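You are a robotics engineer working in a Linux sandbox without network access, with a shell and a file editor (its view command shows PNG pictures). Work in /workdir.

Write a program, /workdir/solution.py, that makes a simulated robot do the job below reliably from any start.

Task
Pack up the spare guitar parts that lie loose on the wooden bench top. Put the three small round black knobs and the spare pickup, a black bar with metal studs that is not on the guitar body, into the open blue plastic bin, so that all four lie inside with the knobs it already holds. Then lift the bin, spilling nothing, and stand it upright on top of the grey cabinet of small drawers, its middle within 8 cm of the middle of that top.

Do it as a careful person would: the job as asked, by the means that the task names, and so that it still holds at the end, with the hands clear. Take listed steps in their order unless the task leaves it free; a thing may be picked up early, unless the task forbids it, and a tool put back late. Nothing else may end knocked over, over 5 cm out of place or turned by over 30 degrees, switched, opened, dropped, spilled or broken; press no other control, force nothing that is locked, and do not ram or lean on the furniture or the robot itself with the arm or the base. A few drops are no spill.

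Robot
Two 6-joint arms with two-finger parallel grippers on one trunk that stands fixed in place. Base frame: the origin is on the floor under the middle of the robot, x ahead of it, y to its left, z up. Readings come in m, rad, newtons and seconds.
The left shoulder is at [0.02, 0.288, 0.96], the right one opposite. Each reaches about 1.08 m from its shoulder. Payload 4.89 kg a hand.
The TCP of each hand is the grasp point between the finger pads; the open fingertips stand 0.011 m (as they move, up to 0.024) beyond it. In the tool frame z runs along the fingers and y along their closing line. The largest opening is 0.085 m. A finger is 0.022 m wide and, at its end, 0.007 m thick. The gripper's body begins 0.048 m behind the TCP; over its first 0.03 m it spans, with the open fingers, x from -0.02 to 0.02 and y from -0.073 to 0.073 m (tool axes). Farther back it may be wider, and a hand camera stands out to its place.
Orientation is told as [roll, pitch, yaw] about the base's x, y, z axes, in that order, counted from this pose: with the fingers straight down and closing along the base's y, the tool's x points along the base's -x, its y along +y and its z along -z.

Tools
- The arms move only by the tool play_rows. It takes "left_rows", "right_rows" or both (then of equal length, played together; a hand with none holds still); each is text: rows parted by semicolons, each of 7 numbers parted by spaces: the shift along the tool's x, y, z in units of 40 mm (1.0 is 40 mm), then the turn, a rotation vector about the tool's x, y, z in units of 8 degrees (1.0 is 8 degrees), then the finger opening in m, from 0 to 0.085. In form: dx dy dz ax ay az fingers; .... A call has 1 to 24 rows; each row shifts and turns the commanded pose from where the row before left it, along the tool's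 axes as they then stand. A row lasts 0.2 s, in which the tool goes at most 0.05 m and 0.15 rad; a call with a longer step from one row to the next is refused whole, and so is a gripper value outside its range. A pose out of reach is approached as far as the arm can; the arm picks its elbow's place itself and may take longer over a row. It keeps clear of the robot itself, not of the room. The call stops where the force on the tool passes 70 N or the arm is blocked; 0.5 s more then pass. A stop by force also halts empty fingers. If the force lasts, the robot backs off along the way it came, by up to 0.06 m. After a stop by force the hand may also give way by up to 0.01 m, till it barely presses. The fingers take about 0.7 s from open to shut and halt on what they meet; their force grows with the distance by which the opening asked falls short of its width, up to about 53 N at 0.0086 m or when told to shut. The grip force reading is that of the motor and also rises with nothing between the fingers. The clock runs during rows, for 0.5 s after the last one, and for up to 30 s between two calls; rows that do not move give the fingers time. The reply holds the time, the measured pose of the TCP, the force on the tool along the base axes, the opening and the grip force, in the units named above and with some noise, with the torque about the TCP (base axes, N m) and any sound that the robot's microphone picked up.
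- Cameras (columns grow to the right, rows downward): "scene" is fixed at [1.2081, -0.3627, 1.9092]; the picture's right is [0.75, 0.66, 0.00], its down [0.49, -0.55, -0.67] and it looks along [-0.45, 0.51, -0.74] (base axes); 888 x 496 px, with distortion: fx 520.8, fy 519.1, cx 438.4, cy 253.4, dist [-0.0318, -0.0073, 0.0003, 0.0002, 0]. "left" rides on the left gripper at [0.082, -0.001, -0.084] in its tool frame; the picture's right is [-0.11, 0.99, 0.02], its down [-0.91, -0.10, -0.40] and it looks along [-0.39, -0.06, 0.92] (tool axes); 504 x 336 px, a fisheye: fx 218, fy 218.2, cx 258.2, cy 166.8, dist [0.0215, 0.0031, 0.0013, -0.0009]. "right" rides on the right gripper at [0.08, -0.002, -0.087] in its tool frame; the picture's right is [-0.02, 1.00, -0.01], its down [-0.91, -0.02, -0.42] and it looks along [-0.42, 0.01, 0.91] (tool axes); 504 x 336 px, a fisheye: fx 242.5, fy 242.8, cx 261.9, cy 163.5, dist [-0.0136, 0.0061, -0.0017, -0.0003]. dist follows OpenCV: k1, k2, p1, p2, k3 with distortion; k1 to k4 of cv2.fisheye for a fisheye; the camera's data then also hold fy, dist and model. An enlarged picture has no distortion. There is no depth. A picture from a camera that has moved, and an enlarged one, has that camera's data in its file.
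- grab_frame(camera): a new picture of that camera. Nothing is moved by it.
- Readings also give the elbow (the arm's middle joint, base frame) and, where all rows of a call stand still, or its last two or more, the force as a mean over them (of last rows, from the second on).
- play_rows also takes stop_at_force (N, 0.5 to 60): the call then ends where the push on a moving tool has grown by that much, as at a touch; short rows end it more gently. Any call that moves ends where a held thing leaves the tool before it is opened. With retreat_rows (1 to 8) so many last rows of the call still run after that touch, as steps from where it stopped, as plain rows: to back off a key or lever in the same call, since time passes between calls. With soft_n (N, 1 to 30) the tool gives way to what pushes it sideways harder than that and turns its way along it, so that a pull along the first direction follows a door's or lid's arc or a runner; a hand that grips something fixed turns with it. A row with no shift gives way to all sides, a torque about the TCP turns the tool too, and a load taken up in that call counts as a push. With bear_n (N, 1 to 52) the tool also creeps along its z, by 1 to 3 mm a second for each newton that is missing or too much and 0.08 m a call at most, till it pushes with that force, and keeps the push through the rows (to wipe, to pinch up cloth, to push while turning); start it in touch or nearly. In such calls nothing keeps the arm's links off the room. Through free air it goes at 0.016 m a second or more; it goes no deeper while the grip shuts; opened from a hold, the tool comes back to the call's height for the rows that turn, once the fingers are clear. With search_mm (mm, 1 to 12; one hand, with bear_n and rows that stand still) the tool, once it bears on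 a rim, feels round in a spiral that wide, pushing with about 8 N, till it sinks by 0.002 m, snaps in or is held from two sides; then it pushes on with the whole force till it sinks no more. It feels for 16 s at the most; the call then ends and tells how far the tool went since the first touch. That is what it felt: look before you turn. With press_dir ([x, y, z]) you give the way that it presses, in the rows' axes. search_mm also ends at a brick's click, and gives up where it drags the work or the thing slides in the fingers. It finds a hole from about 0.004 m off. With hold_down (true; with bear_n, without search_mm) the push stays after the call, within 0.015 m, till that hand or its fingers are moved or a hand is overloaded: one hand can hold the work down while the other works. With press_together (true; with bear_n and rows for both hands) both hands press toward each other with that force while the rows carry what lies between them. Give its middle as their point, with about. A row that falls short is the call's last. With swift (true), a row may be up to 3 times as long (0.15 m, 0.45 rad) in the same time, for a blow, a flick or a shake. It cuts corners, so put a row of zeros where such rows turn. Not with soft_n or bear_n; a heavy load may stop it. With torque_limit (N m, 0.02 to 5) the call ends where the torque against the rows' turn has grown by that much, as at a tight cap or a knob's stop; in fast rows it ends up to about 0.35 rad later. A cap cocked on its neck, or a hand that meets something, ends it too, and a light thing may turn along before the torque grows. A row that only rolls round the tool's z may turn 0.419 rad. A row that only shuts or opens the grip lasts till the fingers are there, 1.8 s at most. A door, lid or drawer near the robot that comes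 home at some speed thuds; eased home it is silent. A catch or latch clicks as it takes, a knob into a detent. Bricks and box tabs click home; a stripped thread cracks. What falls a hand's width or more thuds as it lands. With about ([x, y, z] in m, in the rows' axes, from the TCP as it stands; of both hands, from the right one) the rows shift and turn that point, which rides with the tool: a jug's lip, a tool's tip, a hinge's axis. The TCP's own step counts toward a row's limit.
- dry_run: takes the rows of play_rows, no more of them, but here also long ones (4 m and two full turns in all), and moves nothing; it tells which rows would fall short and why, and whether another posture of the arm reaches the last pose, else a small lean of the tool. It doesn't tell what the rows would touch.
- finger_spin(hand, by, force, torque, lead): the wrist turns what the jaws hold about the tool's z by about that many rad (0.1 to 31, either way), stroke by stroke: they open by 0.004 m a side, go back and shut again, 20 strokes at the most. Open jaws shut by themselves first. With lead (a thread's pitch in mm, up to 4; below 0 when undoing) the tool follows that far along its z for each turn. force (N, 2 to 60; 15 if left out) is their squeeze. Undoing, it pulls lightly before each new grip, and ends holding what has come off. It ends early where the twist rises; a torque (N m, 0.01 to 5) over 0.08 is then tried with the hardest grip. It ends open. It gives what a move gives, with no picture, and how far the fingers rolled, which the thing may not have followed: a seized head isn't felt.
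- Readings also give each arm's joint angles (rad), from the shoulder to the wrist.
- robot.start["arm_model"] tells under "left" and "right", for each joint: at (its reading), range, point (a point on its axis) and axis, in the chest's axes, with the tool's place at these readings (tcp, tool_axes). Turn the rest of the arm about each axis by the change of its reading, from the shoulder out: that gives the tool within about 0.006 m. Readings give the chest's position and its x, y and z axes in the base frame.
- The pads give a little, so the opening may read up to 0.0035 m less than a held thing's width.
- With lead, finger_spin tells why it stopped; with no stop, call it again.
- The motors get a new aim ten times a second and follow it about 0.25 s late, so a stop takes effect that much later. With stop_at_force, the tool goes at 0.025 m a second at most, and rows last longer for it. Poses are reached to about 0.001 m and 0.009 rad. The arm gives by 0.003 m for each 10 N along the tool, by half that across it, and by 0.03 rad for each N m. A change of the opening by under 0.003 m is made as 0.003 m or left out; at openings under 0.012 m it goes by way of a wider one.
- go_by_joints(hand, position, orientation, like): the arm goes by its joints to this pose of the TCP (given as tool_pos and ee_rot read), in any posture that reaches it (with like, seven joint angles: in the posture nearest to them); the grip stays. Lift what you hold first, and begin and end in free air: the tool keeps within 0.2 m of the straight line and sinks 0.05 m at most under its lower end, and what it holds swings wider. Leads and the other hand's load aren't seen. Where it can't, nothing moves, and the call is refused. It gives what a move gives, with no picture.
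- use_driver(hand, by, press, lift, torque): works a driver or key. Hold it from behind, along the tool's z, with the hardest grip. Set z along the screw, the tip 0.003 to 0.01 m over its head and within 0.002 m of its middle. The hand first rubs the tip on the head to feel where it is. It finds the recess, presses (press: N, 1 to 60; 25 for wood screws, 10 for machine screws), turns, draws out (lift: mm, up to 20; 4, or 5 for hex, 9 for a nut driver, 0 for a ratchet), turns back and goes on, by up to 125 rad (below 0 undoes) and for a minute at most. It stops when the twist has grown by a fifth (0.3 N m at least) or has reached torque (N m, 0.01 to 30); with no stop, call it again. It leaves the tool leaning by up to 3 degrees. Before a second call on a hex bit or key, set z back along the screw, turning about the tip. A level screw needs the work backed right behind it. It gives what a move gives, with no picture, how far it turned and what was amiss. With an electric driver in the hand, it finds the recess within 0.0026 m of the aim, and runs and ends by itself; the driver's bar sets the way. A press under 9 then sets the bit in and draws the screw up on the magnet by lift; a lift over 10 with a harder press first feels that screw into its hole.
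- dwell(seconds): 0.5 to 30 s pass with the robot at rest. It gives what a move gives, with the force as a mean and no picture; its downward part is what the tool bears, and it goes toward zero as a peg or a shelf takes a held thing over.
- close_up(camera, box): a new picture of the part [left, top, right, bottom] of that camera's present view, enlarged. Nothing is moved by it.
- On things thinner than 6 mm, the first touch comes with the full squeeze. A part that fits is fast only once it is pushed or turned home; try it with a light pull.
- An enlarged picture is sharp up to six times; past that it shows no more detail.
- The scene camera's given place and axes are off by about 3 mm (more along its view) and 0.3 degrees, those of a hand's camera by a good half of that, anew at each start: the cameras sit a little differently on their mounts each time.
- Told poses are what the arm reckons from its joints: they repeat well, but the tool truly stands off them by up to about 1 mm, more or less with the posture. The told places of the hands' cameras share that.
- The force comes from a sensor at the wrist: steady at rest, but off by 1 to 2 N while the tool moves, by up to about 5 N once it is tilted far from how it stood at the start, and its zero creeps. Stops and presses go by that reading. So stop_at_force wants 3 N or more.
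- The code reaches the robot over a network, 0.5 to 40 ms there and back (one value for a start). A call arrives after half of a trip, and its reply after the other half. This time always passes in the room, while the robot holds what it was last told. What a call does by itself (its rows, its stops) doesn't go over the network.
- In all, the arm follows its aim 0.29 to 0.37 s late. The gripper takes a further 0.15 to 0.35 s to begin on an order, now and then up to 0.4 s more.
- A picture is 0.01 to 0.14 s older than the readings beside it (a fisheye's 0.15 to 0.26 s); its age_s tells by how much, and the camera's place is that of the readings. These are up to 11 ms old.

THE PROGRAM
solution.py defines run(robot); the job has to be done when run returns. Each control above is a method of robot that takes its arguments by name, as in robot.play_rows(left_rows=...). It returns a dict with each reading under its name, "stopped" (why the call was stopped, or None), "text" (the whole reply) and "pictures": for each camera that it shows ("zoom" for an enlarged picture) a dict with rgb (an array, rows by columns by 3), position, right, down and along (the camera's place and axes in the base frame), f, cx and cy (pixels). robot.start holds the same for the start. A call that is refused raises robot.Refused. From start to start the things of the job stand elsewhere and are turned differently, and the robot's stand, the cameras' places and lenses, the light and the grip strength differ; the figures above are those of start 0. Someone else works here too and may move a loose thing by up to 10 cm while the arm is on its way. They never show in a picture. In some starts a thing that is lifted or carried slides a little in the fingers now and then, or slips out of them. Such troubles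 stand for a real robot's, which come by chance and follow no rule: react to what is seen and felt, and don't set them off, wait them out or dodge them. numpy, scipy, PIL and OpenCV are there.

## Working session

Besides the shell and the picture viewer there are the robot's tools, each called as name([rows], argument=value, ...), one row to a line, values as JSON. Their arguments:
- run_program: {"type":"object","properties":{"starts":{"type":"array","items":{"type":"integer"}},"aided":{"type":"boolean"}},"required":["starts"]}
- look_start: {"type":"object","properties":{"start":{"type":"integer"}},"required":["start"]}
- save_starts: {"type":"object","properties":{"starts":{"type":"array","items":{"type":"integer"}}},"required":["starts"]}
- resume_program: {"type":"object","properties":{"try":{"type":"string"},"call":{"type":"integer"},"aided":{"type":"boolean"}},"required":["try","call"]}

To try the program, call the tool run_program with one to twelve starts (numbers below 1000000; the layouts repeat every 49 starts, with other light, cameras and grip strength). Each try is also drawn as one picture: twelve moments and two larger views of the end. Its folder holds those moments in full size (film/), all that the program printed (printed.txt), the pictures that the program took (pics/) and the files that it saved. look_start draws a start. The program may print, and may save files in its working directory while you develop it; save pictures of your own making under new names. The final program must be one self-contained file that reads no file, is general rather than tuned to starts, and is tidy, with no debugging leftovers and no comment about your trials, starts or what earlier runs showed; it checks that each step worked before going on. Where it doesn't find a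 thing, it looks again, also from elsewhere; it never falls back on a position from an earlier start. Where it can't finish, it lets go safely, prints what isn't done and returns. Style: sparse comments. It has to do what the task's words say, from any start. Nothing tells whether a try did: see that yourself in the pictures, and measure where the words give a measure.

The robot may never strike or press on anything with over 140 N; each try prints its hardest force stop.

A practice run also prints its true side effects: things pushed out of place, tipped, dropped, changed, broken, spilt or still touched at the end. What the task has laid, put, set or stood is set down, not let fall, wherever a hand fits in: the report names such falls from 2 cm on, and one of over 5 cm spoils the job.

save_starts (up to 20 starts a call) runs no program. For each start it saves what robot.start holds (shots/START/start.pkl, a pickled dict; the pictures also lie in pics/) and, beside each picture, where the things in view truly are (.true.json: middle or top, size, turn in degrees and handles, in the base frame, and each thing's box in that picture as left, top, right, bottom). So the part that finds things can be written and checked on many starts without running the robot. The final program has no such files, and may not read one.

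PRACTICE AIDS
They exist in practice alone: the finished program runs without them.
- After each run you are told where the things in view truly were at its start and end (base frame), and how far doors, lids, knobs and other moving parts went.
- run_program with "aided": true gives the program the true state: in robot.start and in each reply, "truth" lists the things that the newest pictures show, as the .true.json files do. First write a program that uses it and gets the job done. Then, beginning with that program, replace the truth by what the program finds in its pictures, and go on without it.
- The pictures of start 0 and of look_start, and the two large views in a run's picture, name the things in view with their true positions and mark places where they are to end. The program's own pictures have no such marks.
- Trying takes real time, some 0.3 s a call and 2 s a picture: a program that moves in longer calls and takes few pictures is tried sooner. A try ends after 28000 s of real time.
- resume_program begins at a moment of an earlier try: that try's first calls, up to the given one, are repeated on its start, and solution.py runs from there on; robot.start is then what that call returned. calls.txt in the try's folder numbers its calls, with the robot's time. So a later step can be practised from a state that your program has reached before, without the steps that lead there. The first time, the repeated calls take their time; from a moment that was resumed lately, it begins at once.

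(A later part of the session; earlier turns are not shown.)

run_program(starts=[19,20,21,22,23,24,27,28,29,30,31,32])

```text
start 19: the program ran to its end; ended at 356 s after 197 calls; force stops 0; side effects: none; picture: runs/020_start19/film.png
truly, at the start (base frame, m): control knob middle [0.572, 0.434, 0.839], turned 148.0 degrees; knob bin middle [0.691, -0.053, 0.892], turned 49.0 degrees; control knob middle [0.468, 0.187, 0.839], turned -59.0 degrees; control knob middle [0.422, 0.123, 0.839], turned 75.0 degrees; spare pickup middle [0.402, 0.069, 0.84], turned 133.0 degrees; parts cabinet top top [0.968, 0.701, 1.124], turned -43.0 degrees
truly, at the end (base frame, m): knob bin middle [0.968, 0.707, 1.185], turned 72.0 degrees; control knob middle [0.892, 0.727, 1.136], turned -85.0 degrees; control knob middle [0.9, 0.757, 1.136], turned 27.0 degrees; spare pickup middle [0.929, 0.73, 1.137], turned 86.0 degrees; parts cabinet top top [0.968, 0.701, 1.124], turned -43.0 degrees; sanding block middle [1.07, 0.624, 1.431], turned -44.0 degrees; dome knob middle [0.95, 0.71, 1.137], turned 40.0 degrees; potentiometer middle [0.83, 0.771, 1.069], turned -43.0 degrees; skirted knob middle [0.962, 0.747, 1.135], turned 88.0 degrees
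truly, parts that move: E tuning key turns from 0 (shut) to 360 (open) degrees: -0 at the start, -0 to -0 on the way, -0 at the end; A tuning key turns from 0 (shut) to 360 (open) degrees: -0 at the start, -0 to -0 on the way, -0 at the end; D tuning key turns from 0 (shut) to 360 (open) degrees: -0 at the start, -3.8 to -0 on the way, -1.4 at the end; G tuning key turns from 0 (shut) to 360 (open) degrees: -0 at the start, -0 to -0 on the way, -0 at the end; winder crank turns from 0 (shut) to 360 (open) degrees: 0 at the start, 0 to 0 on the way, 0 at the end; winder bobbin turns from 0 (shut) to 360 (open) degrees: 0 at the start, 0 to 0 on the way, 0 at the end; top left parts cabinet drawer slides from 0 (shut) to 122 (open) mm: 0 at the start, 0 to 0 on the way, 0 at the end; top second parts cabinet drawer slides from 0 (shut) to 122 (open) mm: 0 at the start, 0 to 0 on the way, 0 at the end
Setback: the knob was not gripped.
The bin is packed and stands on the cabinet.

start 20: the program ran to its end; ended at 312 s after 173 calls; force stops 0; side effects: none; picture: runs/020_start20/film.png
truly, at the start (base frame, m): control knob middle [0.412, 0.134, 0.799], turned 78.0 degrees; knob bin middle [0.677, -0.125, 0.85], turned 92.0 degrees; control knob middle [0.4, -0.01, 0.799], turned 70.0 degrees; control knob middle [0.558, 0.116, 0.799], turned -14.0 degrees; spare pickup middle [0.453, -0.009, 0.8], turned -42.0 degrees; parts cabinet top top [0.955, 0.581, 1.073], turned -44.0 degrees
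truly, at the end (base frame, m): knob bin middle [0.957, 0.582, 1.131], turned 81.0 degrees; sanding block middle [1.051, 0.505, 1.369], turned -45.0 degrees; potentiometer middle [0.823, 0.651, 1.02], turned -44.0 degrees; top left parts cabinet drawer middle [0.853, 0.672, 1.024], slid to 0.0 (shut 0.0, open 0.117)
truly, parts that move: E tuning key turns from 0 (shut) to 360 (open) degrees: -0 at the start, -0 to -0 on the way, -0 at the end; A tuning key turns from 0 (shut) to 360 (open) degrees: -0 at the start, -0 to -0 on the way, -0 at the end; D tuning key turns from 0 (shut) to 360 (open) degrees: -0 at the start, -0 to -0 on the way, -0 at the end; G tuning key turns from 0 (shut) to 360 (open) degrees: -0 at the start, -0 to -0 on the way, -0 at the end; winder crank turns from 0 (shut) to 360 (open) degrees: 0 at the start, 0 to 0 on the way, 0 at the end; winder bobbin turns from 0 (shut) to 360 (open) degrees: 0 at the start, 0 to 0 on the way, 0 at the end; top left parts cabinet drawer slides from 0 (shut) to 117 (open) mm: 0 at the start, 0 to 0 on the way, 0 at the end; top second parts cabinet drawer slides from 0 (shut) to 117 (open) mm: 0 at the start, 0 to 0 on the way, 0 at the end
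The bin is packed and stands on the cabinet.

start 21: the program ran to its end; ended at 417 s after 197 calls; force stops 0; side effects: none; picture: runs/020_start21/film.png
truly, at the start (base frame, m): control knob middle [0.578, 0.353, 0.892], turned -65.0 degrees; knob bin middle [0.622, -0.183, 0.95], turned -60.0 degrees; control knob middle [0.383, 0.184, 0.892], turned 4.0 degrees; control knob middle [0.503, 0.07, 0.892], turned -49.0 degrees; spare pickup middle [0.387, -0.095, 0.893], turned -34.0 degrees; parts cabinet top top [1.004, 0.6, 1.199], turned -48.0 degrees
truly, at the end (base frame, m): knob bin middle [0.964, 0.619, 1.264], turned 77.0 degrees; sanding block middle [1.106, 0.508, 1.53], turned -49.0 degrees; potentiometer middle [0.863, 0.688, 1.14], turned -48.0 degrees
truly, parts that move: E tuning key turns from 0 (shut) to 360 (open) degrees: -0 at the start, -0 to -0 on the way, -0 at the end; A tuning key turns from 0 (shut) to 360 (open) degrees: -0 at the start, -0 to -0 on the way, -0 at the end; D tuning key turns from 0 (shut) to 360 (open) degrees: -0 at the start, -0 to -0 on the way, -0 at the end; G tuning key turns from 0 (shut) to 360 (open) degrees: -0 at the start, -0 to -0 on the way, -0 at the end; winder crank turns from 0 (shut) to 360 (open) degrees: 0 at the start, 0 to 0 on the way, 0 at the end; winder bobbin turns from 0 (shut) to 360 (open) degrees: 0 at the start, 0 to 0 on the way, 0 at the end; top left parts cabinet drawer slides from 0 (shut) to 131 (open) mm: 0 at the start, 0 to 0 on the way, 0 at the end; top second parts cabinet drawer slides from 0 (shut) to 131 (open) mm: 0 at the start, 0 to 0 on the way, 0 at the end
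The bin is packed and stands on the cabinet.

start 22: the program ran to its end; ended at 444 s after 207 calls; force stops 0; side effects: none; picture: runs/020_start22/film.png
truly, at the start (base frame, m): control knob middle [0.317, 0.165, 0.901], turned -18.0 degrees; knob bin middle [0.715, -0.165, 0.958], turned -144.0 degrees; control knob middle [0.419, 0.118, 0.901], turned -30.0 degrees; control knob middle [0.349, 0.055, 0.901], turned 156.0 degrees; spare pickup middle [0.441, -0.076, 0.902], turned 71.0 degrees; parts cabinet top top [1.035, 0.586, 1.208], turned -48.0 degrees
truly, at the end (base frame, m): control knob middle [1.11, 0.576, 1.221], turned -25.0 degrees; knob bin middle [1.014, 0.589, 1.274], turned -103.0 degrees; control knob middle [1.085, 0.536, 1.221], turned 52.0 degrees; control knob middle [1.082, 0.572, 1.221], turned 93.0 degrees; spare pickup middle [1.088, 0.607, 1.222], turned -153.0 degrees; parts cabinet top top [1.035, 0.586, 1.208], turned -48.0 degrees; dome knob middle [0.971, 0.56, 1.223], turned 132.0 degrees; barrel knob middle [0.988, 0.594, 1.219], turned 85.0 degrees; sanding block middle [1.138, 0.494, 1.54], turned -49.0 degrees; skirted knob middle [0.994, 0.634, 1.22], turned 38.0 degrees; skirted knob middle [1.023, 0.546, 1.22], turned -87.0 degrees; dome knob middle [1.031, 0.586, 1.223], turned -134.0 degrees; potentiometer middle [0.893, 0.674, 1.15], turned -48.0 degrees; barrel knob middle [1.033, 0.623, 1.219], turned 179.0 degrees
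truly, parts that move: E tuning key turns from 0 (shut) to 360 (open) degrees: -0 at the start, -0 to -0 on the way, -0 at the end; A tuning key turns from 0 (shut) to 360 (open) degrees: -0 at the start, -0 to -0 on the way, -0 at the end; D tuning key turns from 0 (shut) to 360 (open) degrees: -0 at the start, -0 to -0 on the way, -0 at the end; G tuning key turns from 0 (shut) to 360 (open) degrees: -0 at the start, -0 to -0 on the way, -0 at the end; winder bobbin turns from 0 (shut) to 360 (open) degrees: 0 at the start, 0 to 0 on the way, 0 at the end; winder crank turns from 0 (shut) to 360 (open) degrees: 0 at the start, 0 to 0 on the way, 0 at the end; top left parts cabinet drawer slides from 0 (shut) to 132 (open) mm: 0 at the start, 0 to 0 on the way, 0 at the end; top second parts cabinet drawer slides from 0 (shut) to 132 (open) mm: 0 at the start, 0 to 0 on the way, 0 at the end
The bin is packed and stands on the cabinet.

start 23: the program ran to its end; ended at 397 s after 209 calls; force stops 0; side effects: none; picture: runs/020_start23/film.png
truly, at the start (base frame, m): control knob middle [0.643, 0.307, 0.883], turned -70.0 degrees; knob bin middle [0.566, -0.112, 0.939], turned 32.0 degrees; control knob middle [0.387, 0.219, 0.883], turned -153.0 degrees; control knob middle [0.514, 0.063, 0.883], turned 15.0 degrees; spare pickup middle [0.437, 0.13, 0.884], turned -21.0 degrees; parts cabinet top top [0.982, 0.668, 1.183], turned -44.0 degrees
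truly, at the end (base frame, m): knob bin middle [0.987, 0.668, 1.247], turned 80.0 degrees; spare pickup middle [0.926, 0.689, 1.196], turned -70.0 degrees; sanding block middle [1.088, 0.584, 1.507], turned -46.0 degrees; potentiometer middle [0.839, 0.746, 1.126], turned -44.0 degrees
truly, parts that move: E tuning key turns from 0 (shut) to 360 (open) degrees: -0 at the start, -0 to -0 on the way, -0 at the end; A tuning key turns from 0 (shut) to 360 (open) degrees: -0 at the start, -0 to -0 on the way, -0 at the end; D tuning key turns from 0 (shut) to 360 (open) degrees: -0 at the start, -0 to -0 on the way, -0 at the end; G tuning key turns from 0 (shut) to 360 (open) degrees: -0 at the start, -0 to -0 on the way, -0 at the end; winder crank turns from 0 (shut) to 360 (open) degrees: 0 at the start, 0 to 0 on the way, 0 at the end; winder bobbin turns from 0 (shut) to 360 (open) degrees: 0 at the start, 0 to 0 on the way, 0 at the end; top left parts cabinet drawer slides from 0 (shut) to 128 (open) mm: 0 at the start, 0 to 0 on the way, 0 at the end; top second parts cabinet drawer slides from 0 (shut) to 128 (open) mm: 0 at the start, 0 to 0 on the way, 0 at the end
Setback: the pickup was not gripped.
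The bin is packed and stands on the cabinet.

start 24: the program ran to its end; ended at 446 s after 250 calls; force stops 0; side effects: none; picture: runs/020_start24/film.png
truly, at the start (base frame, m): control knob middle [0.404, 0.212, 0.791], turned -173.0 degrees; knob bin middle [0.761, -0.007, 0.841], turned 50.0 degrees; control knob middle [0.326, 0.23, 0.791], turned -128.0 degrees; control knob middle [0.354, 0.134, 0.791], turned -132.0 degrees; spare pickup middle [0.503, 0.266, 0.792], turned -125.0 degrees; parts cabinet top top [0.92, 0.721, 1.06], turned -41.0 degrees
truly, at the end (base frame, m): knob bin middle [0.919, 0.722, 1.118], turned 80.0 degrees; sanding block middle [1.019, 0.653, 1.349], turned -42.0 degrees; potentiometer middle [0.787, 0.782, 1.011], turned -41.0 degrees
truly, parts that move: E tuning key turns from 0 (shut) to 360 (open) degrees: -0 at the start, -0 to -0 on the way, -0 at the end; A tuning key turns from 0 (shut) to 360 (open) degrees: -0 at the start, -0 to -0 on the way, -0 at the end; D tuning key turns from 0 (shut) to 360 (open) degrees: -0 at the start, -0 to -0 on the way, -0 at the end; G tuning key turns from 0 (shut) to 360 (open) degrees: -0 at the start, -0 to -0 on the way, -0 at the end; winder crank turns from 0 (shut) to 360 (open) degrees: 0 at the start, 0 to 0 on the way, 0 at the end; winder bobbin turns from 0 (shut) to 360 (open) degrees: 0 at the start, 0 to 0 on the way, 0 at the end; top left parts cabinet drawer slides from 0 (shut) to 115 (open) mm: 0 at the start, 0 to 0 on the way, 0 at the end; top second parts cabinet drawer slides from 0 (shut) to 115 (open) mm: 0 at the start, 0 to 0 on the way, 0 at the end
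Setback: what the left hand held has slipped out.
Setback: the knob has not arrived in the bin.
The bin is packed and stands on the cabinet.

start 27: the program ran to its end; ended at 715 s after 448 calls; force stops 0; side effects: spare pickup was dropped, not set down; spare pickup was let fall 65 cm into its place; picture: runs/020_start27/film.png
truly, at the start (base frame, m): control knob middle [0.411, 0.195, 0.785], turned -8.0 degrees; knob bin middle [0.64, -0.161, 0.835], turned 90.0 degrees; control knob middle [0.358, 0.194, 0.785], turned -164.0 degrees; control knob middle [0.514, 0.04, 0.785], turned -42.0 degrees; spare pickup middle [0.4, 0.016, 0.786], turned -140.0 degrees; parts cabinet top top [0.984, 0.512, 1.055], turned -49.0 degrees
truly, at the end (base frame, m): control knob middle [0.573, -0.166, 0.789], turned 54.0 degrees; knob bin middle [0.64, -0.161, 0.835], turned 90.0 degrees; control knob middle [0.566, -0.19, 0.789], turned 145.0 degrees; control knob middle [0.572, -0.117, 0.789], turned -176.0 degrees; spare pickup middle [0.09, -0.137, 0.054], turned -149.0 degrees; parts cabinet top top [0.984, 0.512, 1.055], turned -49.0 degrees; winder bobbin middle [0.675, 0.444, 0.879], turned to 0.0 degrees (shut 0.0, open 360.0); winder crank middle [0.739, 0.372, 0.917], turned to 0.0 degrees (shut 0.0, open 360.0); potentiometer middle [0.861, 0.591, 1.005], turned -49.0 degrees; pickup magnet middle [0.863, 0.589, 0.925], turned -55.0 degrees; top left parts cabinet drawer middle [0.892, 0.609, 1.006], slid to 0.0 (shut 0.0, open 0.115); thumb rest middle [0.922, 0.522, 0.928], turned -55.0 degrees; second left parts cabinet drawer middle [0.892, 0.609, 0.939], slid to 0.0 (shut 0.0, open 0.115); top second parts cabinet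 drawer middle [0.951, 0.542, 1.006], slid to 0.0 (shut 0.0, open 0.115); second second parts cabinet drawer middle [0.951, 0.542, 0.939], slid to 0.0 (shut 0.0, open 0.115); third left parts cabinet drawer middle [0.892, 0.609, 0.872], slid to 0.0 (shut 0.0, open 0.115)
truly, parts that move: E tuning key turns from 0 (shut) to 360 (open) degrees: -0 at the start, -0 to -0 on the way, -0 at the end; A tuning key turns from 0 (shut) to 360 (open) degrees: -0 at the start, -0 to -0 on the way, -0 at the end; D tuning key turns from 0 (shut) to 360 (open) degrees: -0 at the start, -0 to -0 on the way, -0 at the end; G tuning key turns from 0 (shut) to 360 (open) degrees: -0 at the start, -0 to -0 on the way, -0 at the end; winder crank turns from 0 (shut) to 360 (open) degrees: 0 at the start, 0 to 0 on the way, 0 at the end; top left parts cabinet drawer slides from 0 (shut) to 115 (open) mm: 0 at the start, 0 to 0 on the way, 0 at the end; winder bobbin turns from 0 (shut) to 360 (open) degrees: 0 at the start, 0 to 0 on the way, 0 at the end; top second parts cabinet drawer slides from 0 (shut) to 115 (open) mm: 0 at the start, 0 to 0 on the way, 0 at the end
Setback: what the left hand held has slipped out.
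Setback: the pickup has not arrived in the bin.
Setback: what the right hand held has slipped out.
Setback: the pickup has not arrived in the bin.
Setback: no more loose parts were found.
Not done: 1 pickup(s) not in the bin; the bin does not stand in the middle of the cabinet's top.

start 28: the program ran to its end; ended at 375 s after 204 calls; force stops 0; side effects: none; picture: runs/020_start28/film.png
truly, at the start (base frame, m): control knob middle [0.437, 0.023, 0.837], turned 10.0 degrees; knob bin middle [0.772, -0.243, 0.89], turned -153.0 degrees; control knob middle [0.583, 0.032, 0.837], turned -47.0 degrees; control knob middle [0.544, 0.044, 0.837], turned 82.0 degrees; spare pickup middle [0.519, -0.087, 0.838], turned 159.0 degrees; parts cabinet top top [0.987, 0.597, 1.119], turned -44.0 degrees
truly, at the end (base frame, m): control knob middle [1.051, 0.541, 1.13], turned 54.0 degrees; knob bin middle [0.99, 0.598, 1.179], turned -104.0 degrees; control knob middle [1.064, 0.62, 1.13], turned -173.0 degrees; control knob middle [1.065, 0.572, 1.13], turned -148.0 degrees; spare pickup middle [1.026, 0.574, 1.131], turned -104.0 degrees; parts cabinet top top [0.987, 0.597, 1.119], turned -44.0 degrees; dome knob middle [0.951, 0.573, 1.132], turned 131.0 degrees; sanding block middle [1.087, 0.52, 1.422], turned -45.0 degrees; barrel knob middle [0.967, 0.603, 1.129], turned 84.0 degrees; potentiometer middle [0.851, 0.668, 1.065], turned -44.0 degrees; skirted knob middle [0.973, 0.639, 1.129], turned 37.0 degrees; skirted knob middle [0.999, 0.559, 1.129], turned -88.0 degrees; top left parts cabinet drawer middle [0.882, 0.69, 1.068], slid to 0.0 (shut 0.0, open 0.12)
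truly, parts that move: E tuning key turns from 0 (shut) to 360 (open) degrees: -0 at the start, -0 to -0 on the way, -0 at the end; A tuning key turns from 0 (shut) to 360 (open) degrees: -0 at the start, -0 to -0 on the way, -0 at the end; D tuning key turns from 0 (shut) to 360 (open) degrees: -0 at the start, -0 to -0 on the way, -0 at the end; G tuning key turns from 0 (shut) to 360 (open) degrees: -0 at the start, -0 to -0 on the way, -0 at the end; winder crank turns from 0 (shut) to 360 (open) degrees: 0 at the start, 0 to 0 on the way, 0 at the end; winder bobbin turns from 0 (shut) to 360 (open) degrees: 0 at the start, 0 to 0 on the way, 0 at the end; top left parts cabinet drawer slides from 0 (shut) to 120 (open) mm: 0 at the start, 0 to 0 on the way, 0 at the end; top second parts cabinet drawer slides from 0 (shut) to 120 (open) mm: 0 at the start, 0 to 0 on the way, 0 at the end
Setback: the knob was not gripped.
The bin is packed and stands on the cabinet.

start 29: the program ran to its end; ended at 362 s after 184 calls; force stops 0; side effects: none; picture: runs/020_start29/film.png
truly, at the start (base frame, m): control knob middle [0.351, 0.029, 0.809], turned -75.0 degrees; knob bin middle [0.535, -0.145, 0.86], turned -123.0 degrees; control knob middle [0.356, 0.202, 0.809], turned -155.0 degrees; control knob middle [0.42, 0.005, 0.809], turned 42.0 degrees; spare pickup middle [0.452, 0.092, 0.81], turned -166.0 degrees; parts cabinet top top [0.979, 0.486, 1.082], turned -50.0 degrees
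truly, at the end (base frame, m): control knob middle [1.079, 0.487, 1.093], turned 174.0 degrees; knob bin middle [0.981, 0.489, 1.14], turned -110.0 degrees; control knob middle [1.067, 0.452, 1.093], turned -127.0 degrees; spare pickup middle [1.031, 0.484, 1.094], turned 71.0 degrees; parts cabinet top top [0.979, 0.486, 1.082], turned -50.0 degrees; skirted knob middle [0.915, 0.509, 1.092], turned -63.0 degrees; dome knob middle [0.942, 0.468, 1.094], turned 125.0 degrees; sanding block middle [1.067, 0.401, 1.376], turned -51.0 degrees; dome knob middle [0.935, 0.545, 1.094], turned -110.0 degrees; barrel knob middle [0.961, 0.496, 1.091], turned 79.0 degrees; potentiometer middle [0.857, 0.569, 1.03], turned -50.0 degrees; skirted knob middle [0.971, 0.53, 1.092], turned 32.0 degrees; top left parts cabinet drawer middle [0.888, 0.587, 1.033], slid to 0.0 (shut 0.0, open 0.117)
truly, parts that move: E tuning key turns from 0 (shut) to 360 (open) degrees: -0 at the start, -0 to -0 on the way, -0 at the end; A tuning key turns from 0 (shut) to 360 (open) degrees: -0 at the start, -0 to -0 on the way, -0 at the end; G tuning key turns from 0 (shut) to 360 (open) degrees: -0 at the start, -0 to -0 on the way, -0 at the end; D tuning key turns from 0 (shut) to 360 (open) degrees: -0 at the start, -0 to -0 on the way, -0 at the end; winder crank turns from 0 (shut) to 360 (open) degrees: 0 at the start, 0 to 0 on the way, 0 at the end; top left parts cabinet drawer slides from 0 (shut) to 117 (open) mm: 0 at the start, 0 to 0 on the way, 0 at the end; winder bobbin turns from 0 (shut) to 360 (open) degrees: 0 at the start, 0 to 0 on the way, 0 at the end; top second parts cabinet drawer slides from 0 (shut) to 117 (open) mm: 0 at the start, 0 to 0 on the way, 0 at the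 end
The bin is packed and stands on the cabinet.

start 30: the program ran to its end; ended at 660 s after 393 calls; force stops 0; side effects: dome knob tipped; barrel knob tipped; picture: runs/020_start30/film.png
truly, at the start (base frame, m): control knob middle [0.3, 0.102, 0.808], turned -106.0 degrees; knob bin middle [0.698, -0.24, 0.858], turned -35.0 degrees; control knob middle [0.391, 0.154, 0.808], turned 170.0 degrees; control knob middle [0.454, -0.124, 0.808], turned -60.0 degrees; spare pickup middle [0.44, 0.024, 0.808], turned -176.0 degrees; parts cabinet top top [1.019, 0.49, 1.08], turned -50.0 degrees
truly, at the end (base frame, m): control knob middle [0.978, 0.56, 1.091], turned 145.0 degrees; knob bin middle [1.022, 0.487, 1.138], turned 68.0 degrees; control knob middle [0.957, 0.564, 1.091], turned 109.0 degrees; spare pickup middle [0.978, 0.523, 1.092], turned -112.0 degrees; sanding block middle [1.106, 0.405, 1.373], turned -51.0 degrees; potentiometer middle [0.897, 0.574, 1.03], turned -50.0 degrees; top left parts cabinet drawer middle [0.929, 0.591, 1.031], slid to 0.0 (shut 0.0, open 0.116); dome knob middle [1.017, 0.548, 1.092], turned 13.0 degrees; barrel knob middle [1.023, 0.516, 1.09], turned 26.0 degrees; tone capacitor middle [0.954, 0.503, 1.018], turned -50.0 degrees
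truly, parts that move: E tuning key turns from 0 (shut) to 360 (open) degrees: -0 at the start, -0 to -0 on the way, -0 at the end; A tuning key turns from 0 (shut) to 360 (open) degrees: -0 at the start, -0 to -0 on the way, -0 at the end; D tuning key turns from 0 (shut) to 360 (open) degrees: -0 at the start, -0 to -0 on the way, -0 at the end; G tuning key turns from 0 (shut) to 360 (open) degrees: -0 at the start, -0 to -0 on the way, -0 at the end; winder crank turns from 0 (shut) to 360 (open) degrees: 0 at the start, 0 to 0 on the way, 0 at the end; winder bobbin turns from 0 (shut) to 360 (open) degrees: 0 at the start, 0 to 0 on the way, 0 at the end; top left parts cabinet drawer slides from 0 (shut) to 116 (open) mm: 0 at the start, 0 to 0 on the way, 0 at the end; top right parts cabinet drawer slides from 0 (shut) to 116 (open) mm: 0 at the start, 0 to 0 on the way, 0 at the end
Setback: what the right hand held has slipped out.
Setback: the knob has not arrived in the bin.
Setback: the knob slipped out of the fingers.
Setback: what the right hand held has slipped out.
Setback: the pickup has not arrived in the bin.
Setback: what the right hand held has slipped out.
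Setback: the pickup has not arrived in the bin.
The bin is packed and stands on the cabinet.

start 31: the program ran to its end; ended at 611 s after 352 calls; force stops 0; side effects: none; picture: runs/020_start31/film.png
truly, at the start (base frame, m): control knob middle [0.391, 0.12, 0.913], turned -25.0 degrees; knob bin middle [0.62, -0.143, 0.971], turned 129.0 degrees; control knob middle [0.362, 0.015, 0.913], turned -138.0 degrees; control knob middle [0.588, 0.025, 0.913], turned 68.0 degrees; spare pickup middle [0.483, 0.017, 0.914], turned 22.0 degrees; parts cabinet top top [1.017, 0.632, 1.222], turned -47.0 degrees
truly, at the end (base frame, m): control knob middle [1.056, 0.656, 1.235], turned -32.0 degrees; knob bin middle [0.983, 0.655, 1.289], turned -101.0 degrees; control knob middle [1.081, 0.639, 1.235], turned 61.0 degrees; spare pickup middle [1.037, 0.626, 1.236], turned 95.0 degrees; dome knob middle [0.919, 0.71, 1.237], turned -101.0 degrees; barrel knob middle [0.957, 0.658, 1.233], turned 87.0 degrees; sanding block middle [1.123, 0.542, 1.556], turned -48.0 degrees; skirted knob middle [0.962, 0.699, 1.234], turned 40.0 degrees; dome knob middle [1.004, 0.653, 1.237], turned -132.0 degrees; barrel knob middle [1.001, 0.689, 1.233], turned -179.0 degrees; potentiometer middle [0.873, 0.718, 1.164], turned -47.0 degrees
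truly, parts that move: E tuning key turns from 0 (shut) to 360 (open) degrees: -0 at the start, -0 to -0 on the way, -0 at the end; A tuning key turns from 0 (shut) to 360 (open) degrees: -0 at the start, -0 to -0 on the way, -0 at the end; D tuning key turns from 0 (shut) to 360 (open) degrees: -0 at the start, -0 to -0 on the way, -0 at the end; G tuning key turns from 0 (shut) to 360 (open) degrees: -0 at the start, -0 to -0 on the way, -0 at the end; winder bobbin turns from 0 (shut) to 360 (open) degrees: 0 at the start, 0 to 0 on the way, 0 at the end; winder crank turns from 0 (shut) to 360 (open) degrees: 0 at the start, 0 to 0 on the way, 0 at the end; top left parts cabinet drawer slides from 0 (shut) to 132 (open) mm: 0 at the start, 0 to 0 on the way, 0 at the end; top third parts cabinet drawer slides from 0 (shut) to 132 (open) mm: 0 at the start, 0 to 0 on the way, 0 at the end
Setback: the knob was not gripped.
Setback: what the right hand held has slipped out.
Setback: the pickup has not arrived in the bin.
Setback: what the right hand held has slipped out.
Setback: the pickup has not arrived in the bin.
The bin is packed and stands on the cabinet.

start 32: the program ran to its end; ended at 390 s after 206 calls; force stops 0; side effects: none; picture: runs/020_start32/film.png
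truly, at the start (base frame, m): control knob middle [0.361, 0.096, 0.882], turned 91.0 degrees; knob bin middle [0.611, -0.039, 0.938], turned 118.0 degrees; control knob middle [0.282, 0.316, 0.882], turned 28.0 degrees; control knob middle [0.412, 0.001, 0.882], turned -96.0 degrees; spare pickup middle [0.447, 0.151, 0.883], turned -59.0 degrees; parts cabinet top top [0.926, 0.705, 1.182], turned -40.0 degrees
truly, at the end (base frame, m): knob bin middle [0.927, 0.703, 1.246], turned -105.0 degrees; control knob middle [0.989, 0.705, 1.194], turned -98.0 degrees; spare pickup middle [0.969, 0.671, 1.195], turned -73.0 degrees; parts cabinet top top [0.926, 0.705, 1.182], turned -40.0 degrees; skirted knob middle [0.85, 0.719, 1.193], turned -58.0 degrees; dome knob middle [0.869, 0.761, 1.196], turned -105.0 degrees; sanding block middle [1.038, 0.63, 1.506], turned -41.0 degrees; barrel knob middle [0.902, 0.708, 1.192], turned 83.0 degrees; potentiometer middle [0.777, 0.771, 1.126], turned -40.0 degrees; skirted knob middle [0.909, 0.747, 1.193], turned 37.0 degrees
truly, parts that move: E tuning key turns from 0 (shut) to 360 (open) degrees: -0 at the start, -0 to -0 on the way, -0 at the end; A tuning key turns from 0 (shut) to 360 (open) degrees: -0 at the start, -0 to -0 on the way, -0 at the end; D tuning key turns from 0 (shut) to 360 (open) degrees: -0 at the start, -0 to -0 on the way, -0 at the end; G tuning key turns from 0 (shut) to 360 (open) degrees: -0 at the start, -0 to -0 on the way, -0 at the end; winder crank turns from 0 (shut) to 360 (open) degrees: 0 at the start, 0 to 0 on the way, 0 at the end; top left parts cabinet drawer slides from 0 (shut) to 128 (open) mm: 0 at the start, 0 to 0 on the way, 0 at the end; top second parts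 cabinet drawer slides from 0 (shut) to 128 (open) mm: 0 at the start, 0 to 0 on the way, 0 at the end; winder bobbin turns from 0 (shut) to 360 (open) degrees: 0 at the start, 0 to 0 on the way, 0 at the end
Setback: the knob was not gripped.
The bin is packed and stands on the cabinet.
```

```bash
cd /workdir && grep -v "/scan\|transfer_for" runs/020_start27/log.txt | cut -c1-190 | sed -n 10,75p
```

```text
   96 p22 /pack_next_part/survey (.) -> None cpu 7.6
  126 p26 /pack_next_part/pick/feel_down (left [0.361  0.1951 0.8076][-10. -12.   0.]) -> -0.00012859 
  127 p26 /pack_next_part/pick/grip (left 0) -> 0.0168 
  129 p26 /pack_next_part/pick  -> None 
        bin B([ 0.6407 -0.1586  0.7777] y-0.8 s0.866) d 0.0040 overlap 0.80 share 0.87 
   [140] play_rows stopped in row 3 (left hand): the force on the tool changed by as much as was asked; the commanded p {}
  140 p28 /pack_next_part/put_in_bin/feel_down (left [ 0.5802 -0.1565  0.8131][-60. -12. -18.]) -> 0.005682 
  142 p28 /pack_next_part/put_in_bin/grip (left 0.026623) -> 0.0267 
  144 p28 /pack_next_part/put_in_bin (. knob .) -> None 
  144 p28 /pack_next_part (.) -> None cpu 11.1
        bin B([ 0.6419 -0.1605  0.7777] y-0.1 s0.866) d 0.0006 overlap 0.93 share 0.98 
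  160 p30 /count_part/measure_bin (.) -> 0.000508 
  160 p30 /count_part (.) -> None 
  179 p34 /pack_next_part/pick/feel_down (right [0.5155 0.0401 0.8065][40.  0.  0.]) -> -6.7637e-05 
  180 p34 /pack_next_part/pick/grip (right 0) -> 0.0173 
  182 p34 /pack_next_part/pick  -> None 
        bin B([ 0.6363 -0.1604  0.7777] y-0.6 s0.866) d 0.0061 overlap 0.70 share 0.63 
  196 p36 /pack_next_part/put_in_bin/feel_down (right [ 0.5805 -0.1263  0.8158][-90. -12. -24.]) -> 0.00042731 
  198 p36 /pack_next_part/put_in_bin/grip (right 0.026623) -> 0.0265 
  200 p36 /pack_next_part/put_in_bin (. knob .) -> None 
  200 p36 /pack_next_part (.) -> None cpu 4.5
        bin B([ 0.6397 -0.164   0.7777] y-0.5 s0.866) d 0.0049 overlap 0.93 share 0.97 
  203 p38 /count_part/measure_bin (.) -> 0.001118 
  203 p38 /count_part (.) -> None 
  231 p42 /pack_next_part/pick/feel_down (left [0.4092 0.1972 0.8065][-10.   0.   0.]) -> -0.00034264 
  233 p42 /pack_next_part/pick/grip (left 0) -> 0.0173 
  235 p42 /pack_next_part/pick  -> None 
        bin B([ 0.639  -0.1604  0.7777] y-0.1 s0.866) d 0.0045 overlap 0.82 share 0.91 
  246 p44 /pack_next_part/put_in_bin/feel_down (left [ 0.581  -0.1636  0.8121][ 45. -12.  12.]) -> 3.9086e-05 
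  247 p44 /pack_next_part/put_in_bin/grip (left 0.026623) -> 0.0265 
  250 p44 /pack_next_part/put_in_bin (. knob .) -> None 
  250 p44 /pack_next_part (.) -> None cpu 3.7
        bin B([ 0.6394 -0.1613  0.7777] y-0.0 s0.866) d 0.0037 overlap 0.90 share 0.78 
  253 p46 /count_part/measure_bin (.) -> 0.000597 
  253 p46 /count_part (.) -> None 
  271 p50 /pack_next_part/pick/feel_down (left [0.4077 0.0169 0.8087][ 41. -12.   0.]) -> -0.00028831 
  273 p50 /pack_next_part/pick/grip (left 0) -> 0.0165 
  275 p50 /pack_next_part/pick  -> None 
   [277] play_rows stopped in row 7 (left hand): the held thing left the tool; the commanded pose is now the measured o {'heard': 'thud'}
  277 p50 /pack_next_part/put_in_bin !! what the left hand held has slipped out
  277 p50 /pack_next_part !! what the left hand held has slipped out
  279 p50 /let_go/grip (left 0.034324) -> 0.0348 
  280 p50 /let_go (.) -> None 
        bin B([ 0.642  -0.1604  0.7777] y-0.1 s0.866) d 0.0030 overlap 0.93 share 0.98 
  295 p52 /count_part/measure_bin (.) -> 0 
  295 p52 /count_part !! the pickup has not arrived in the bin
  296 p52 /let_go (.) -> None 
        bin B([ 0.6419 -0.1606  0.7777] y-0.1 s0.866) d 0.0002 overlap 0.93 share 0.98 
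  298 p54 /measure_bin (.) -> 0 
  370 p76 /pack_next_part/survey (.) -> None cpu 10.5
  391 p80 /pack_next_part/pick/feel_down (right [ 0.4581 -0.0189  0.8075][89.  0.  0.]) -> 0.00044743 
  393 p80 /pack_next_part/pick/grip (right 0) -> 0.0168 
   [395] play_rows stopped in row 5 (right hand): the held thing left the tool; the commanded pose is now the measured  {'heard': 'thud'}
  395 p80 /pack_next_part/pick !! what the right hand held has slipped out
  395 p80 /pack_next_part !! what the right hand held has slipped out
   [397] play_rows  {'heard': 'thud'}
  397 p80 /let_go/grip (right 0.034324) -> 0.0348 
  398 p80 /let_go (.) -> None 
        bin B([ 0.64   -0.1591  0.7777] y-0.2 s0.866) d 0.0026 overlap 0.93 share 0.91 
  402 p82 /count_part/measure_bin (.) -> 0 
  402 p82 /count_part !! the pickup has not arrived in the bin
  403 p82 /let_go (.) -> None 
        bin B([ 0.6401 -0.1591  0.7777] y-0.2 s0.866) d 0.0001 overlap 0.93 share 0.91 
  405 p84 /measure_bin (.) -> 0 
  464 p100 /pack_next_part/survey (.) -> None cpu 8.0
  548 p126 /pack_next_part/survey (.) -> None cpu 9.8
```

```bash
cd /workdir && grep -v "/scan\|transfer_for" runs/020_start30/log.txt | cut -c1-170 | sed -n 12,125p
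```

```text
  133 p26 /pack_next_part/pick/grip (right 0) -> 0.0168 
  135 p26 /pack_next_part/pick  -> None 
        bin B([ 0.6985 -0.2413  0.8009] y-125.3 s0.872) d 0.0046 overlap 0.87 share 0.75 
   [149] play_rows stopped in row 3 (right hand): the force on the tool changed by as much as was asked; the commanded  {}
  149 p28 /pack_next_part/put_in_bin/feel_down (right [ 0.7382 -0.1861  0.8353][-80. -12.  12.]) -> 0.0014762 
  150 p28 /pack_next_part/put_in_bin/grip (right 0.026752) -> 0.0272 
  153 p28 /pack_next_part/put_in_bin (. knob .) -> None 
  153 p28 /pack_next_part (.) -> None cpu 11.4
        bin B([ 0.6978 -0.2433  0.8009] y-124.8 s0.872) d 0.0056 overlap 0.93 share 0.96 
  156 p30 /count_part/measure_bin (.) -> 0.000482 
  156 p30 /count_part (.) -> None 
  178 p34 /pack_next_part/pick/feel_down (right [0.3044 0.1045 0.8308][ 50. -12.   0.]) -> 0.00030641 
  180 p34 /pack_next_part/pick/grip (right 0) -> 0.0168 
  182 p34 /pack_next_part/pick  -> None 
   [186] play_rows stopped in row 14 (right hand): the held thing left the tool; the commanded pose is now the measured {'heard': 'thud'}
  186 p34 /pack_next_part/put_in_bin !! what the right hand held has slipped out
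  186 p34 /pack_next_part !! what the right hand held has slipped out
  188 p34 /let_go/grip (right 0.035752) -> 0.0361 
  189 p34 /let_go (.) -> None 
        bin B([ 0.7007 -0.2425  0.8009] y-124.8 s0.872) d 0.0031 overlap 0.92 share 0.97 
  192 p36 /count_part/measure_bin (.) -> 0 
  192 p36 /count_part !! the knob has not arrived in the bin
  193 p36 /let_go (.) -> None 
        bin B([ 0.7007 -0.2426  0.8009] y-124.8 s0.872) d 0.0001 overlap 0.92 share 0.95 
  195 p38 /measure_bin (.) -> 0 
  260 p60 /pack_next_part/survey (.) -> None cpu 11.7
  281 p64 /pack_next_part/pick/feel_down (right [ 0.5642 -0.0702  0.8296][20.  0.  0.]) -> 0.00029239 
  283 p64 /pack_next_part/pick/grip (right 0) -> 0.0232 
  285 p64 /pack_next_part/pick  -> None 
        bin B([ 0.6954 -0.2378  0.8009] y-124.6 s0.872) d 0.0075 overlap 0.74 share 0.58 
   [295] play_rows stopped in row 15 (right hand): the held thing left the tool; the commanded pose is now the measured {}
  295 p66 /pack_next_part/put_in_bin/feel_down (right [ 0.7655 -0.2121  0.8384][145. -18. -24.]) -> 0.064854 
  295 p66 /pack_next_part/put_in_bin !! the knob slipped out of the fingers
  295 p66 /pack_next_part !! the knob slipped out of the fingers
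  297 p66 /let_go/grip (right 0.035752) -> 0.0361 
  299 p66 /let_go (.) -> None 
        bin B([ 0.696  -0.2378  0.8009] y-124.7 s0.872) d 0.0070 overlap 0.92 share 0.98 
  302 p68 /count_part/measure_bin (.) -> 0.000502 
  302 p68 /count_part (.) -> None 
  331 p76 /pack_next_part/pick/feel_down (right [ 0.461  -0.118   0.8308][ 40. -12.   0.]) -> -0.00031859 
  333 p76 /pack_next_part/pick/grip (right 0) -> 0.0168 
  335 p76 /pack_next_part/pick  -> None 
        bin B([ 0.7015 -0.2411  0.8009] y-125.4 s0.872) d 0.0079 overlap 0.82 share 0.66 
  347 p78 /pack_next_part/put_in_bin/feel_down (right [ 0.7097 -0.1786  0.8363][-50. -12.  18.]) -> 1.0343e-05 
  349 p78 /pack_next_part/put_in_bin/grip (right 0.026752) -> 0.0272 
  351 p78 /pack_next_part/put_in_bin (. knob .) -> None 
  351 p78 /pack_next_part (.) -> None cpu 6.3
        bin B([ 0.6993 -0.2432  0.8009] y-124.7 s0.872) d 0.0064 overlap 0.92 share 0.96 
  355 p80 /count_part/measure_bin (.) -> 0.000557 
  355 p80 /count_part (.) -> None 
  374 p84 /pack_next_part/pick/feel_down (right [0.4413 0.0173 0.8318][ 4. 12.  0.]) -> -5.3547e-05 
  376 p84 /pack_next_part/pick/grip (right 0) -> 0.0168 
   [378] play_rows stopped in row 5 (right hand): the held thing left the tool; the commanded pose is now the measured  {'heard': 'thud'}
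  378 p84 /pack_next_part/pick !! what the right hand held has slipped out
  378 p84 /pack_next_part !! what the right hand held has slipped out
  380 p84 /let_go/grip (right 0.034443) -> 0.0347 
  380 p84 /let_go (.) -> None 
        bin B([ 0.7006 -0.2423  0.8009] y-124.8 s0.872) d 0.0016 overlap 0.92 share 0.95 
  385 p86 /count_part/measure_bin (.) -> 0 
  385 p86 /count_part !! the pickup has not arrived in the bin
  386 p86 /let_go (.) -> None 
        bin B([ 0.7006 -0.2428  0.8009] y-124.8 s0.872) d 0.0005 overlap 0.91 share 0.98 
  388 p88 /measure_bin (.) -> 0 
  444 p104 /pack_next_part/survey (.) -> None cpu 8.6
  465 p108 /pack_next_part/pick/feel_down (right [0.4449 0.0135 0.8318][  1. -12.   0.]) -> -5.3547e-05 
  467 p108 /pack_next_part/pick/grip (right 0) -> 0.0168 
   [469] play_rows stopped in row 5 (right hand): the held thing left the tool; the commanded pose is now the measured  {'heard': 'thud'}
  469 p108 /pack_next_part/pick !! what the right hand held has slipped out
  469 p108 /pack_next_part !! what the right hand held has slipped out
  470 p108 /let_go/grip (right 0.034443) -> 0.0347 
  471 p108 /let_go (.) -> None 
        bin B([ 0.7006 -0.2422  0.8009] y-124.8 s0.872) d 0.0006 overlap 0.92 share 0.95 
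  476 p110 /count_part/measure_bin (.) -> 0 
  476 p110 /count_part !! the pickup has not arrived in the bin
  477 p110 /let_go (.) -> None 
        bin B([ 0.7006 -0.2424  0.8009] y-124.8 s0.872) d 0.0004 overlap 0.91 share 0.96 
  479 p112 /measure_bin (.) -> 0 
  536 p130 /pack_next_part/survey (.) -> None cpu 9.8
  556 p134 /pack_next_part/pick/feel_down (right [0.4372 0.0055 0.8307][-15.   0.   0.]) -> -0.00029279 
  558 p134 /pack_next_part/pick/grip (right 0) -> 0.0168 
  560 p134 /pack_next_part/pick  -> None 
        bin B([ 0.6966 -0.2378  0.8009] y-124.8 s0.872) d 0.0061 overlap 0.81 share 0.83 
   [573] play_rows stopped in row 24 (right hand): the force on the tool changed by as much as was asked; the commanded {}
  573 p136 /pack_next_part/put_in_bin/feel_down (right [ 0.7188 -0.21    0.8472][145.   0.  -6.]) -> 0.0089302 
        bin B([ 0.7004 -0.24    0.8009] y-124.9 s0.872) d 0.0025 overlap 0.83 share 0.80 
  590 p138 /pack_next_part/put_in_bin/feel_down (right [ 0.7188 -0.21    0.8472][-35.   0.   6.]) -> 0.00020756 
  591 p138 /pack_next_part/put_in_bin/grip (right 0.025443) -> 0.0255 
  594 p138 /pack_next_part/put_in_bin (. pickup .) -> None cpu 2.1
  594 p138 /pack_next_part (.) -> None cpu 15.7
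        bin B([ 0.7008 -0.2423  0.8009] y-124.8 s0.872) d 0.0003 overlap 0.89 share 0.96 
  596 p140 /count_part/measure_bin (.) -> 0.002338 
  596 p140 /count_part (.) -> None 
  596 p140 /shelve_bin/plan_shelving  -> (0.38562 left [ 0.6457 -0.204   0.896 ][-125.   45.    0.] [0.9973 0.4251 1.173 ][-21.  45.   0.]) cpu 2.5
  596 p140 /shelve_bin/plan_shelving  -> (inf right None None) cpu 2.3
  620 p140 /shelve_bin/carry_bin/grip_bin/feel_down (left [ 0.6457 -0.204   0.896 ][-125.   45.    0.]) -> 0.0002029 
  622 p140 /shelve_bin/carry_bin/grip_bin/upward_force (left) -> 0.7 
  624 p140 /shelve_bin/carry_bin/grip_bin/grip (left 0) -> 0.0028 
        bin B([ 0.7029 -0.2408  0.8009] y-124.6 s0.872) d 0.0029 overlap 0.70 share 0.75 
  625 p142 /shelve_bin/carry_bin/grip_bin (. left [ 0.6457 -0.204   0.896 ][-125.   45.    0.]) -> 0.7 
  628 p142 /shelve_bin/carry_bin/upward_force (left) -> -6.2 
   [649] play_rows stopped in row 5 (left hand): the force on the tool changed by as much as was asked; the commanded p {}
  649 p142 /shelve_bin/carry_bin/feel_down (left [0.9973 0.4251 1.148 ][-21.  45.   0.]) -> 0.052392 
  651 p142 /shelve_bin/carry_bin/grip (left 0.045) -> 0.0448 
  655 p142 /shelve_bin/carry_bin  -> None 
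  655 p142 /shelve_bin (.) -> None cpu 5.4
        bin B([1.0296 0.4865 1.0779] y-21.4 s0.872) d 0.0103 overlap 0.77 share 0.73 
  659 p145 /check_shelved (.) -> None 
  660 p145 /let_go (.) -> None 
```

```bash
cd /workdir/dev && cat v.py; python v.py 020_start30 '(measure_bin).*:z' 5 0.45 10; ls ../runs/020_start30/film; tail -30 ../runs/020_start30/calls.txt | cut -c1-150
```

```text
from lib import *
import re
P=rpics(sys.argv[1]); ims=[]
for i,p in enumerate(P):
    if re.search(sys.argv[2],'%d:%s:%s:%s'%(i,p['name'],p['cam'],'z' if p['zoom'] else 'w')):
        im=p['rgb'].copy()
        if im.shape[1]>504: im=cv2.resize(im,(504,int(504*im.shape[0]/im.shape[1])),interpolation=cv2.INTER_AREA)
        cv2.putText(im,f"{i} {p['name'][-22:]}",(5,20),0,0.7,(255,255,0),2); ims.append(im)
show(ims[:int(sys.argv[5]) if len(sys.argv)>5 else 16],int(sys.argv[3]),float(sys.argv[4]))
00_0s.png
01_33s.png
02_62s.png
03_86s.png
04_140s.png
05_189s.png
06_271s.png
07_358s.png
08_497s.png
09_567s.png
10_625s.png
11_660s.png
364 589.6 s play_rows
365 591.0 s play_rows
366 593.5 s play_rows
367 595.5 s play_rows
368 596.5 s dwell
369 596.5 s grab_frame
370 596.5 s close_up
371 606.9 s play_rows
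372 612.3 s play_rows
373 616.6 s play_rows
374 620.5 s play_rows
375 621.5 s dwell
376 623.8 s play_rows
377 624.8 s dwell
378 624.8 s grab_frame
379 624.8 s grab_frame
380 626.8 s play_rows
381 627.9 s dwell
382 633.6 s play_rows
383 635.7 s play_rows
384 647.3 s play_rows
385 648.9 s play_rows
386 650.6 s play_rows
387 654.8 s play_rows
388 657.8 s play_rows
389 658.8 s dwell
390 658.8 s grab_frame
391 658.8 s close_up
392 658.8 s grab_frame
393 660.2 s play_rows
```

View /workdir/view/t.png

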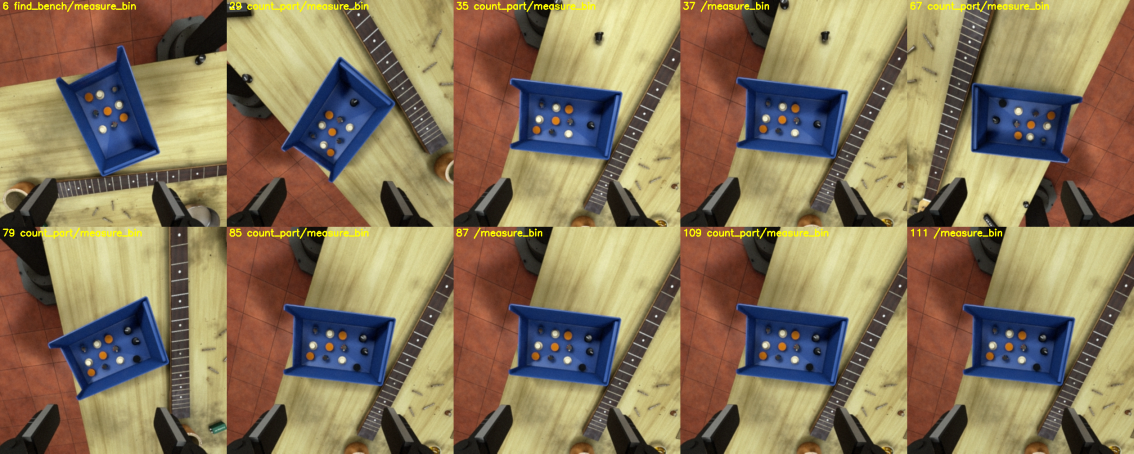

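```bash
cd /workdir/dev && python v.py 020_start30 '^(134|136|139|140|143|144):' 3 0.8 10; grep -h "carry_bin/feel_down" ../runs/01[78]_*/log.txt ../runs/020_*/log.txt | grep shelve_bin/carry | sed 's/.*feel_down//' | awk '{print}' | cut -c1-90
```

```text
 (left [0.4788 1.1918 1.3218][44. 55.  0.]) -> 0.029884 
 (left [0.8894 0.6676 1.3352][33. 50.  0.]) -> 0.030932 
 (left [0.6152 1.0762 1.3322][26. 55.  0.]) -> 0.036854 
 (left [0.8993 0.7039 1.3075][ 0. 55.  0.]) -> 0.032812 
 (left [0.9517 0.6307 1.3328][25. 60.  0.]) -> 0.03224 
 (left [0.971  0.525  1.3106][15. 55.  0.]) -> 0.029523 
 (left [0.931  0.5777 1.166 ][-19.  40.   0.]) -> 0.029175 
 (left [0.9417 0.6208 1.2901][-2. 55.  0.]) -> 0.03041 
 (left [0.9266 0.5759 1.1867][-7. 35.  0.]) -> 0.028815 
 (left [0.9012 0.7008 1.3097][ 1. 55.  0.]) -> 0.028431 
 (left [0.9255 0.6611 1.1367][-8. 40.  0.]) -> 0.033408 
 (left [0.9261 0.603  1.2968][-13.  55.   0.]) -> 0.028208 
 (left [0.9236 0.6228 1.192 ][-12.  40.   0.]) -> 0.031279 
 (left [0.9438 0.5322 1.163 ][-18.  40.   0.]) -> 0.030833 
 (left [0.9605 0.5692 1.2849][-6. 55.  0.]) -> 0.026332 
 (left [0.9509 0.5825 1.1484][-12.  40.   0.]) -> 0.02741 
 (left [0.9109 0.5981 1.3138][-15.  55.   0.]) -> 0.027568 
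 (left [0.9295 0.6446 1.1969][-18.  45.   0.]) -> 0.029038 
 (left [0.9445 0.5144 1.1457][-9. 35.  0.]) -> 0.032823 
 (left [0.929  0.5481 1.2829][-13.  50.   0.]) -> 0.036022 
 (left [0.9461 0.5249 1.2996][-13.  55.   0.]) -> 0.026115 
 (left [0.9511 0.5981 1.2705][-10.  55.   0.]) -> 0.027313 
 (left [0.9084 0.6558 1.1283][-10.  40.   0.]) -> 0.045541 
 (left [0.9709 0.5306 1.1886][-14.  45.   0.]) -> 0.029091 
 (left [0.9579 0.4238 1.1517][-20.  40.   0.]) -> 0.026405 
 (left [0.9973 0.4251 1.148 ][-21.  45.   0.]) -> 0.052392 
 (left [0.9188 0.5887 1.3127][-11.  55.   0.]) -> 0.026708 
 (left [0.8875 0.636  1.2629][-15.  45.   0.]) -> 0.028274 
```

View /workdir/view/t.png

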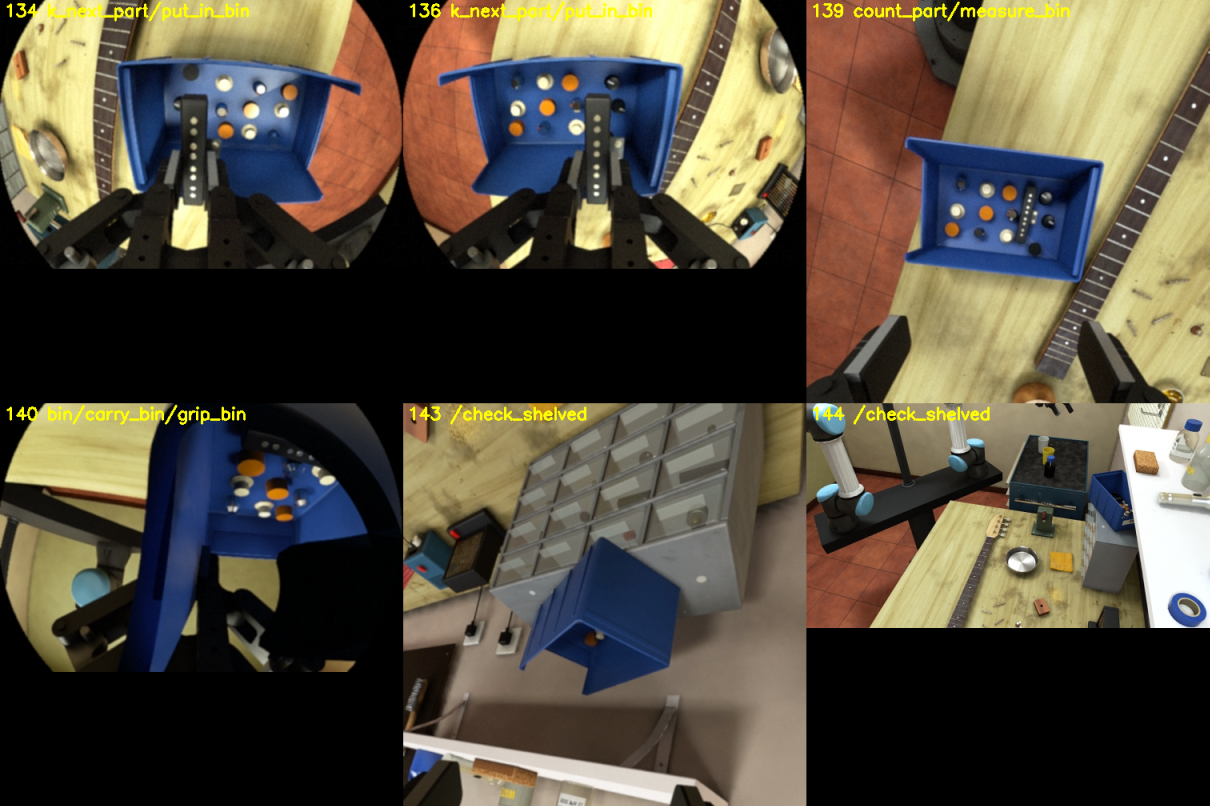

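```bash
cd /workdir && cat > solution.py <<'EOF'
def run(robot):
    r = robot.start
    print({k: r[k] for k in ('left_tool_pos','left_ee_rot','left_force','left_torque','left_width','left_grip_force')})
    r = robot.dwell(seconds=0.5)
    print({k: r[k] for k in ('left_force','left_torque','left_width','left_grip_force')})
    robot.grab_frame(camera='left')
    r = robot.close_up(camera='scene', box=[420,60,840,340])
    for t in r['truth']:
        if t['name']=='knob bin': print(t)
EOF
```

```text
(no output)
```

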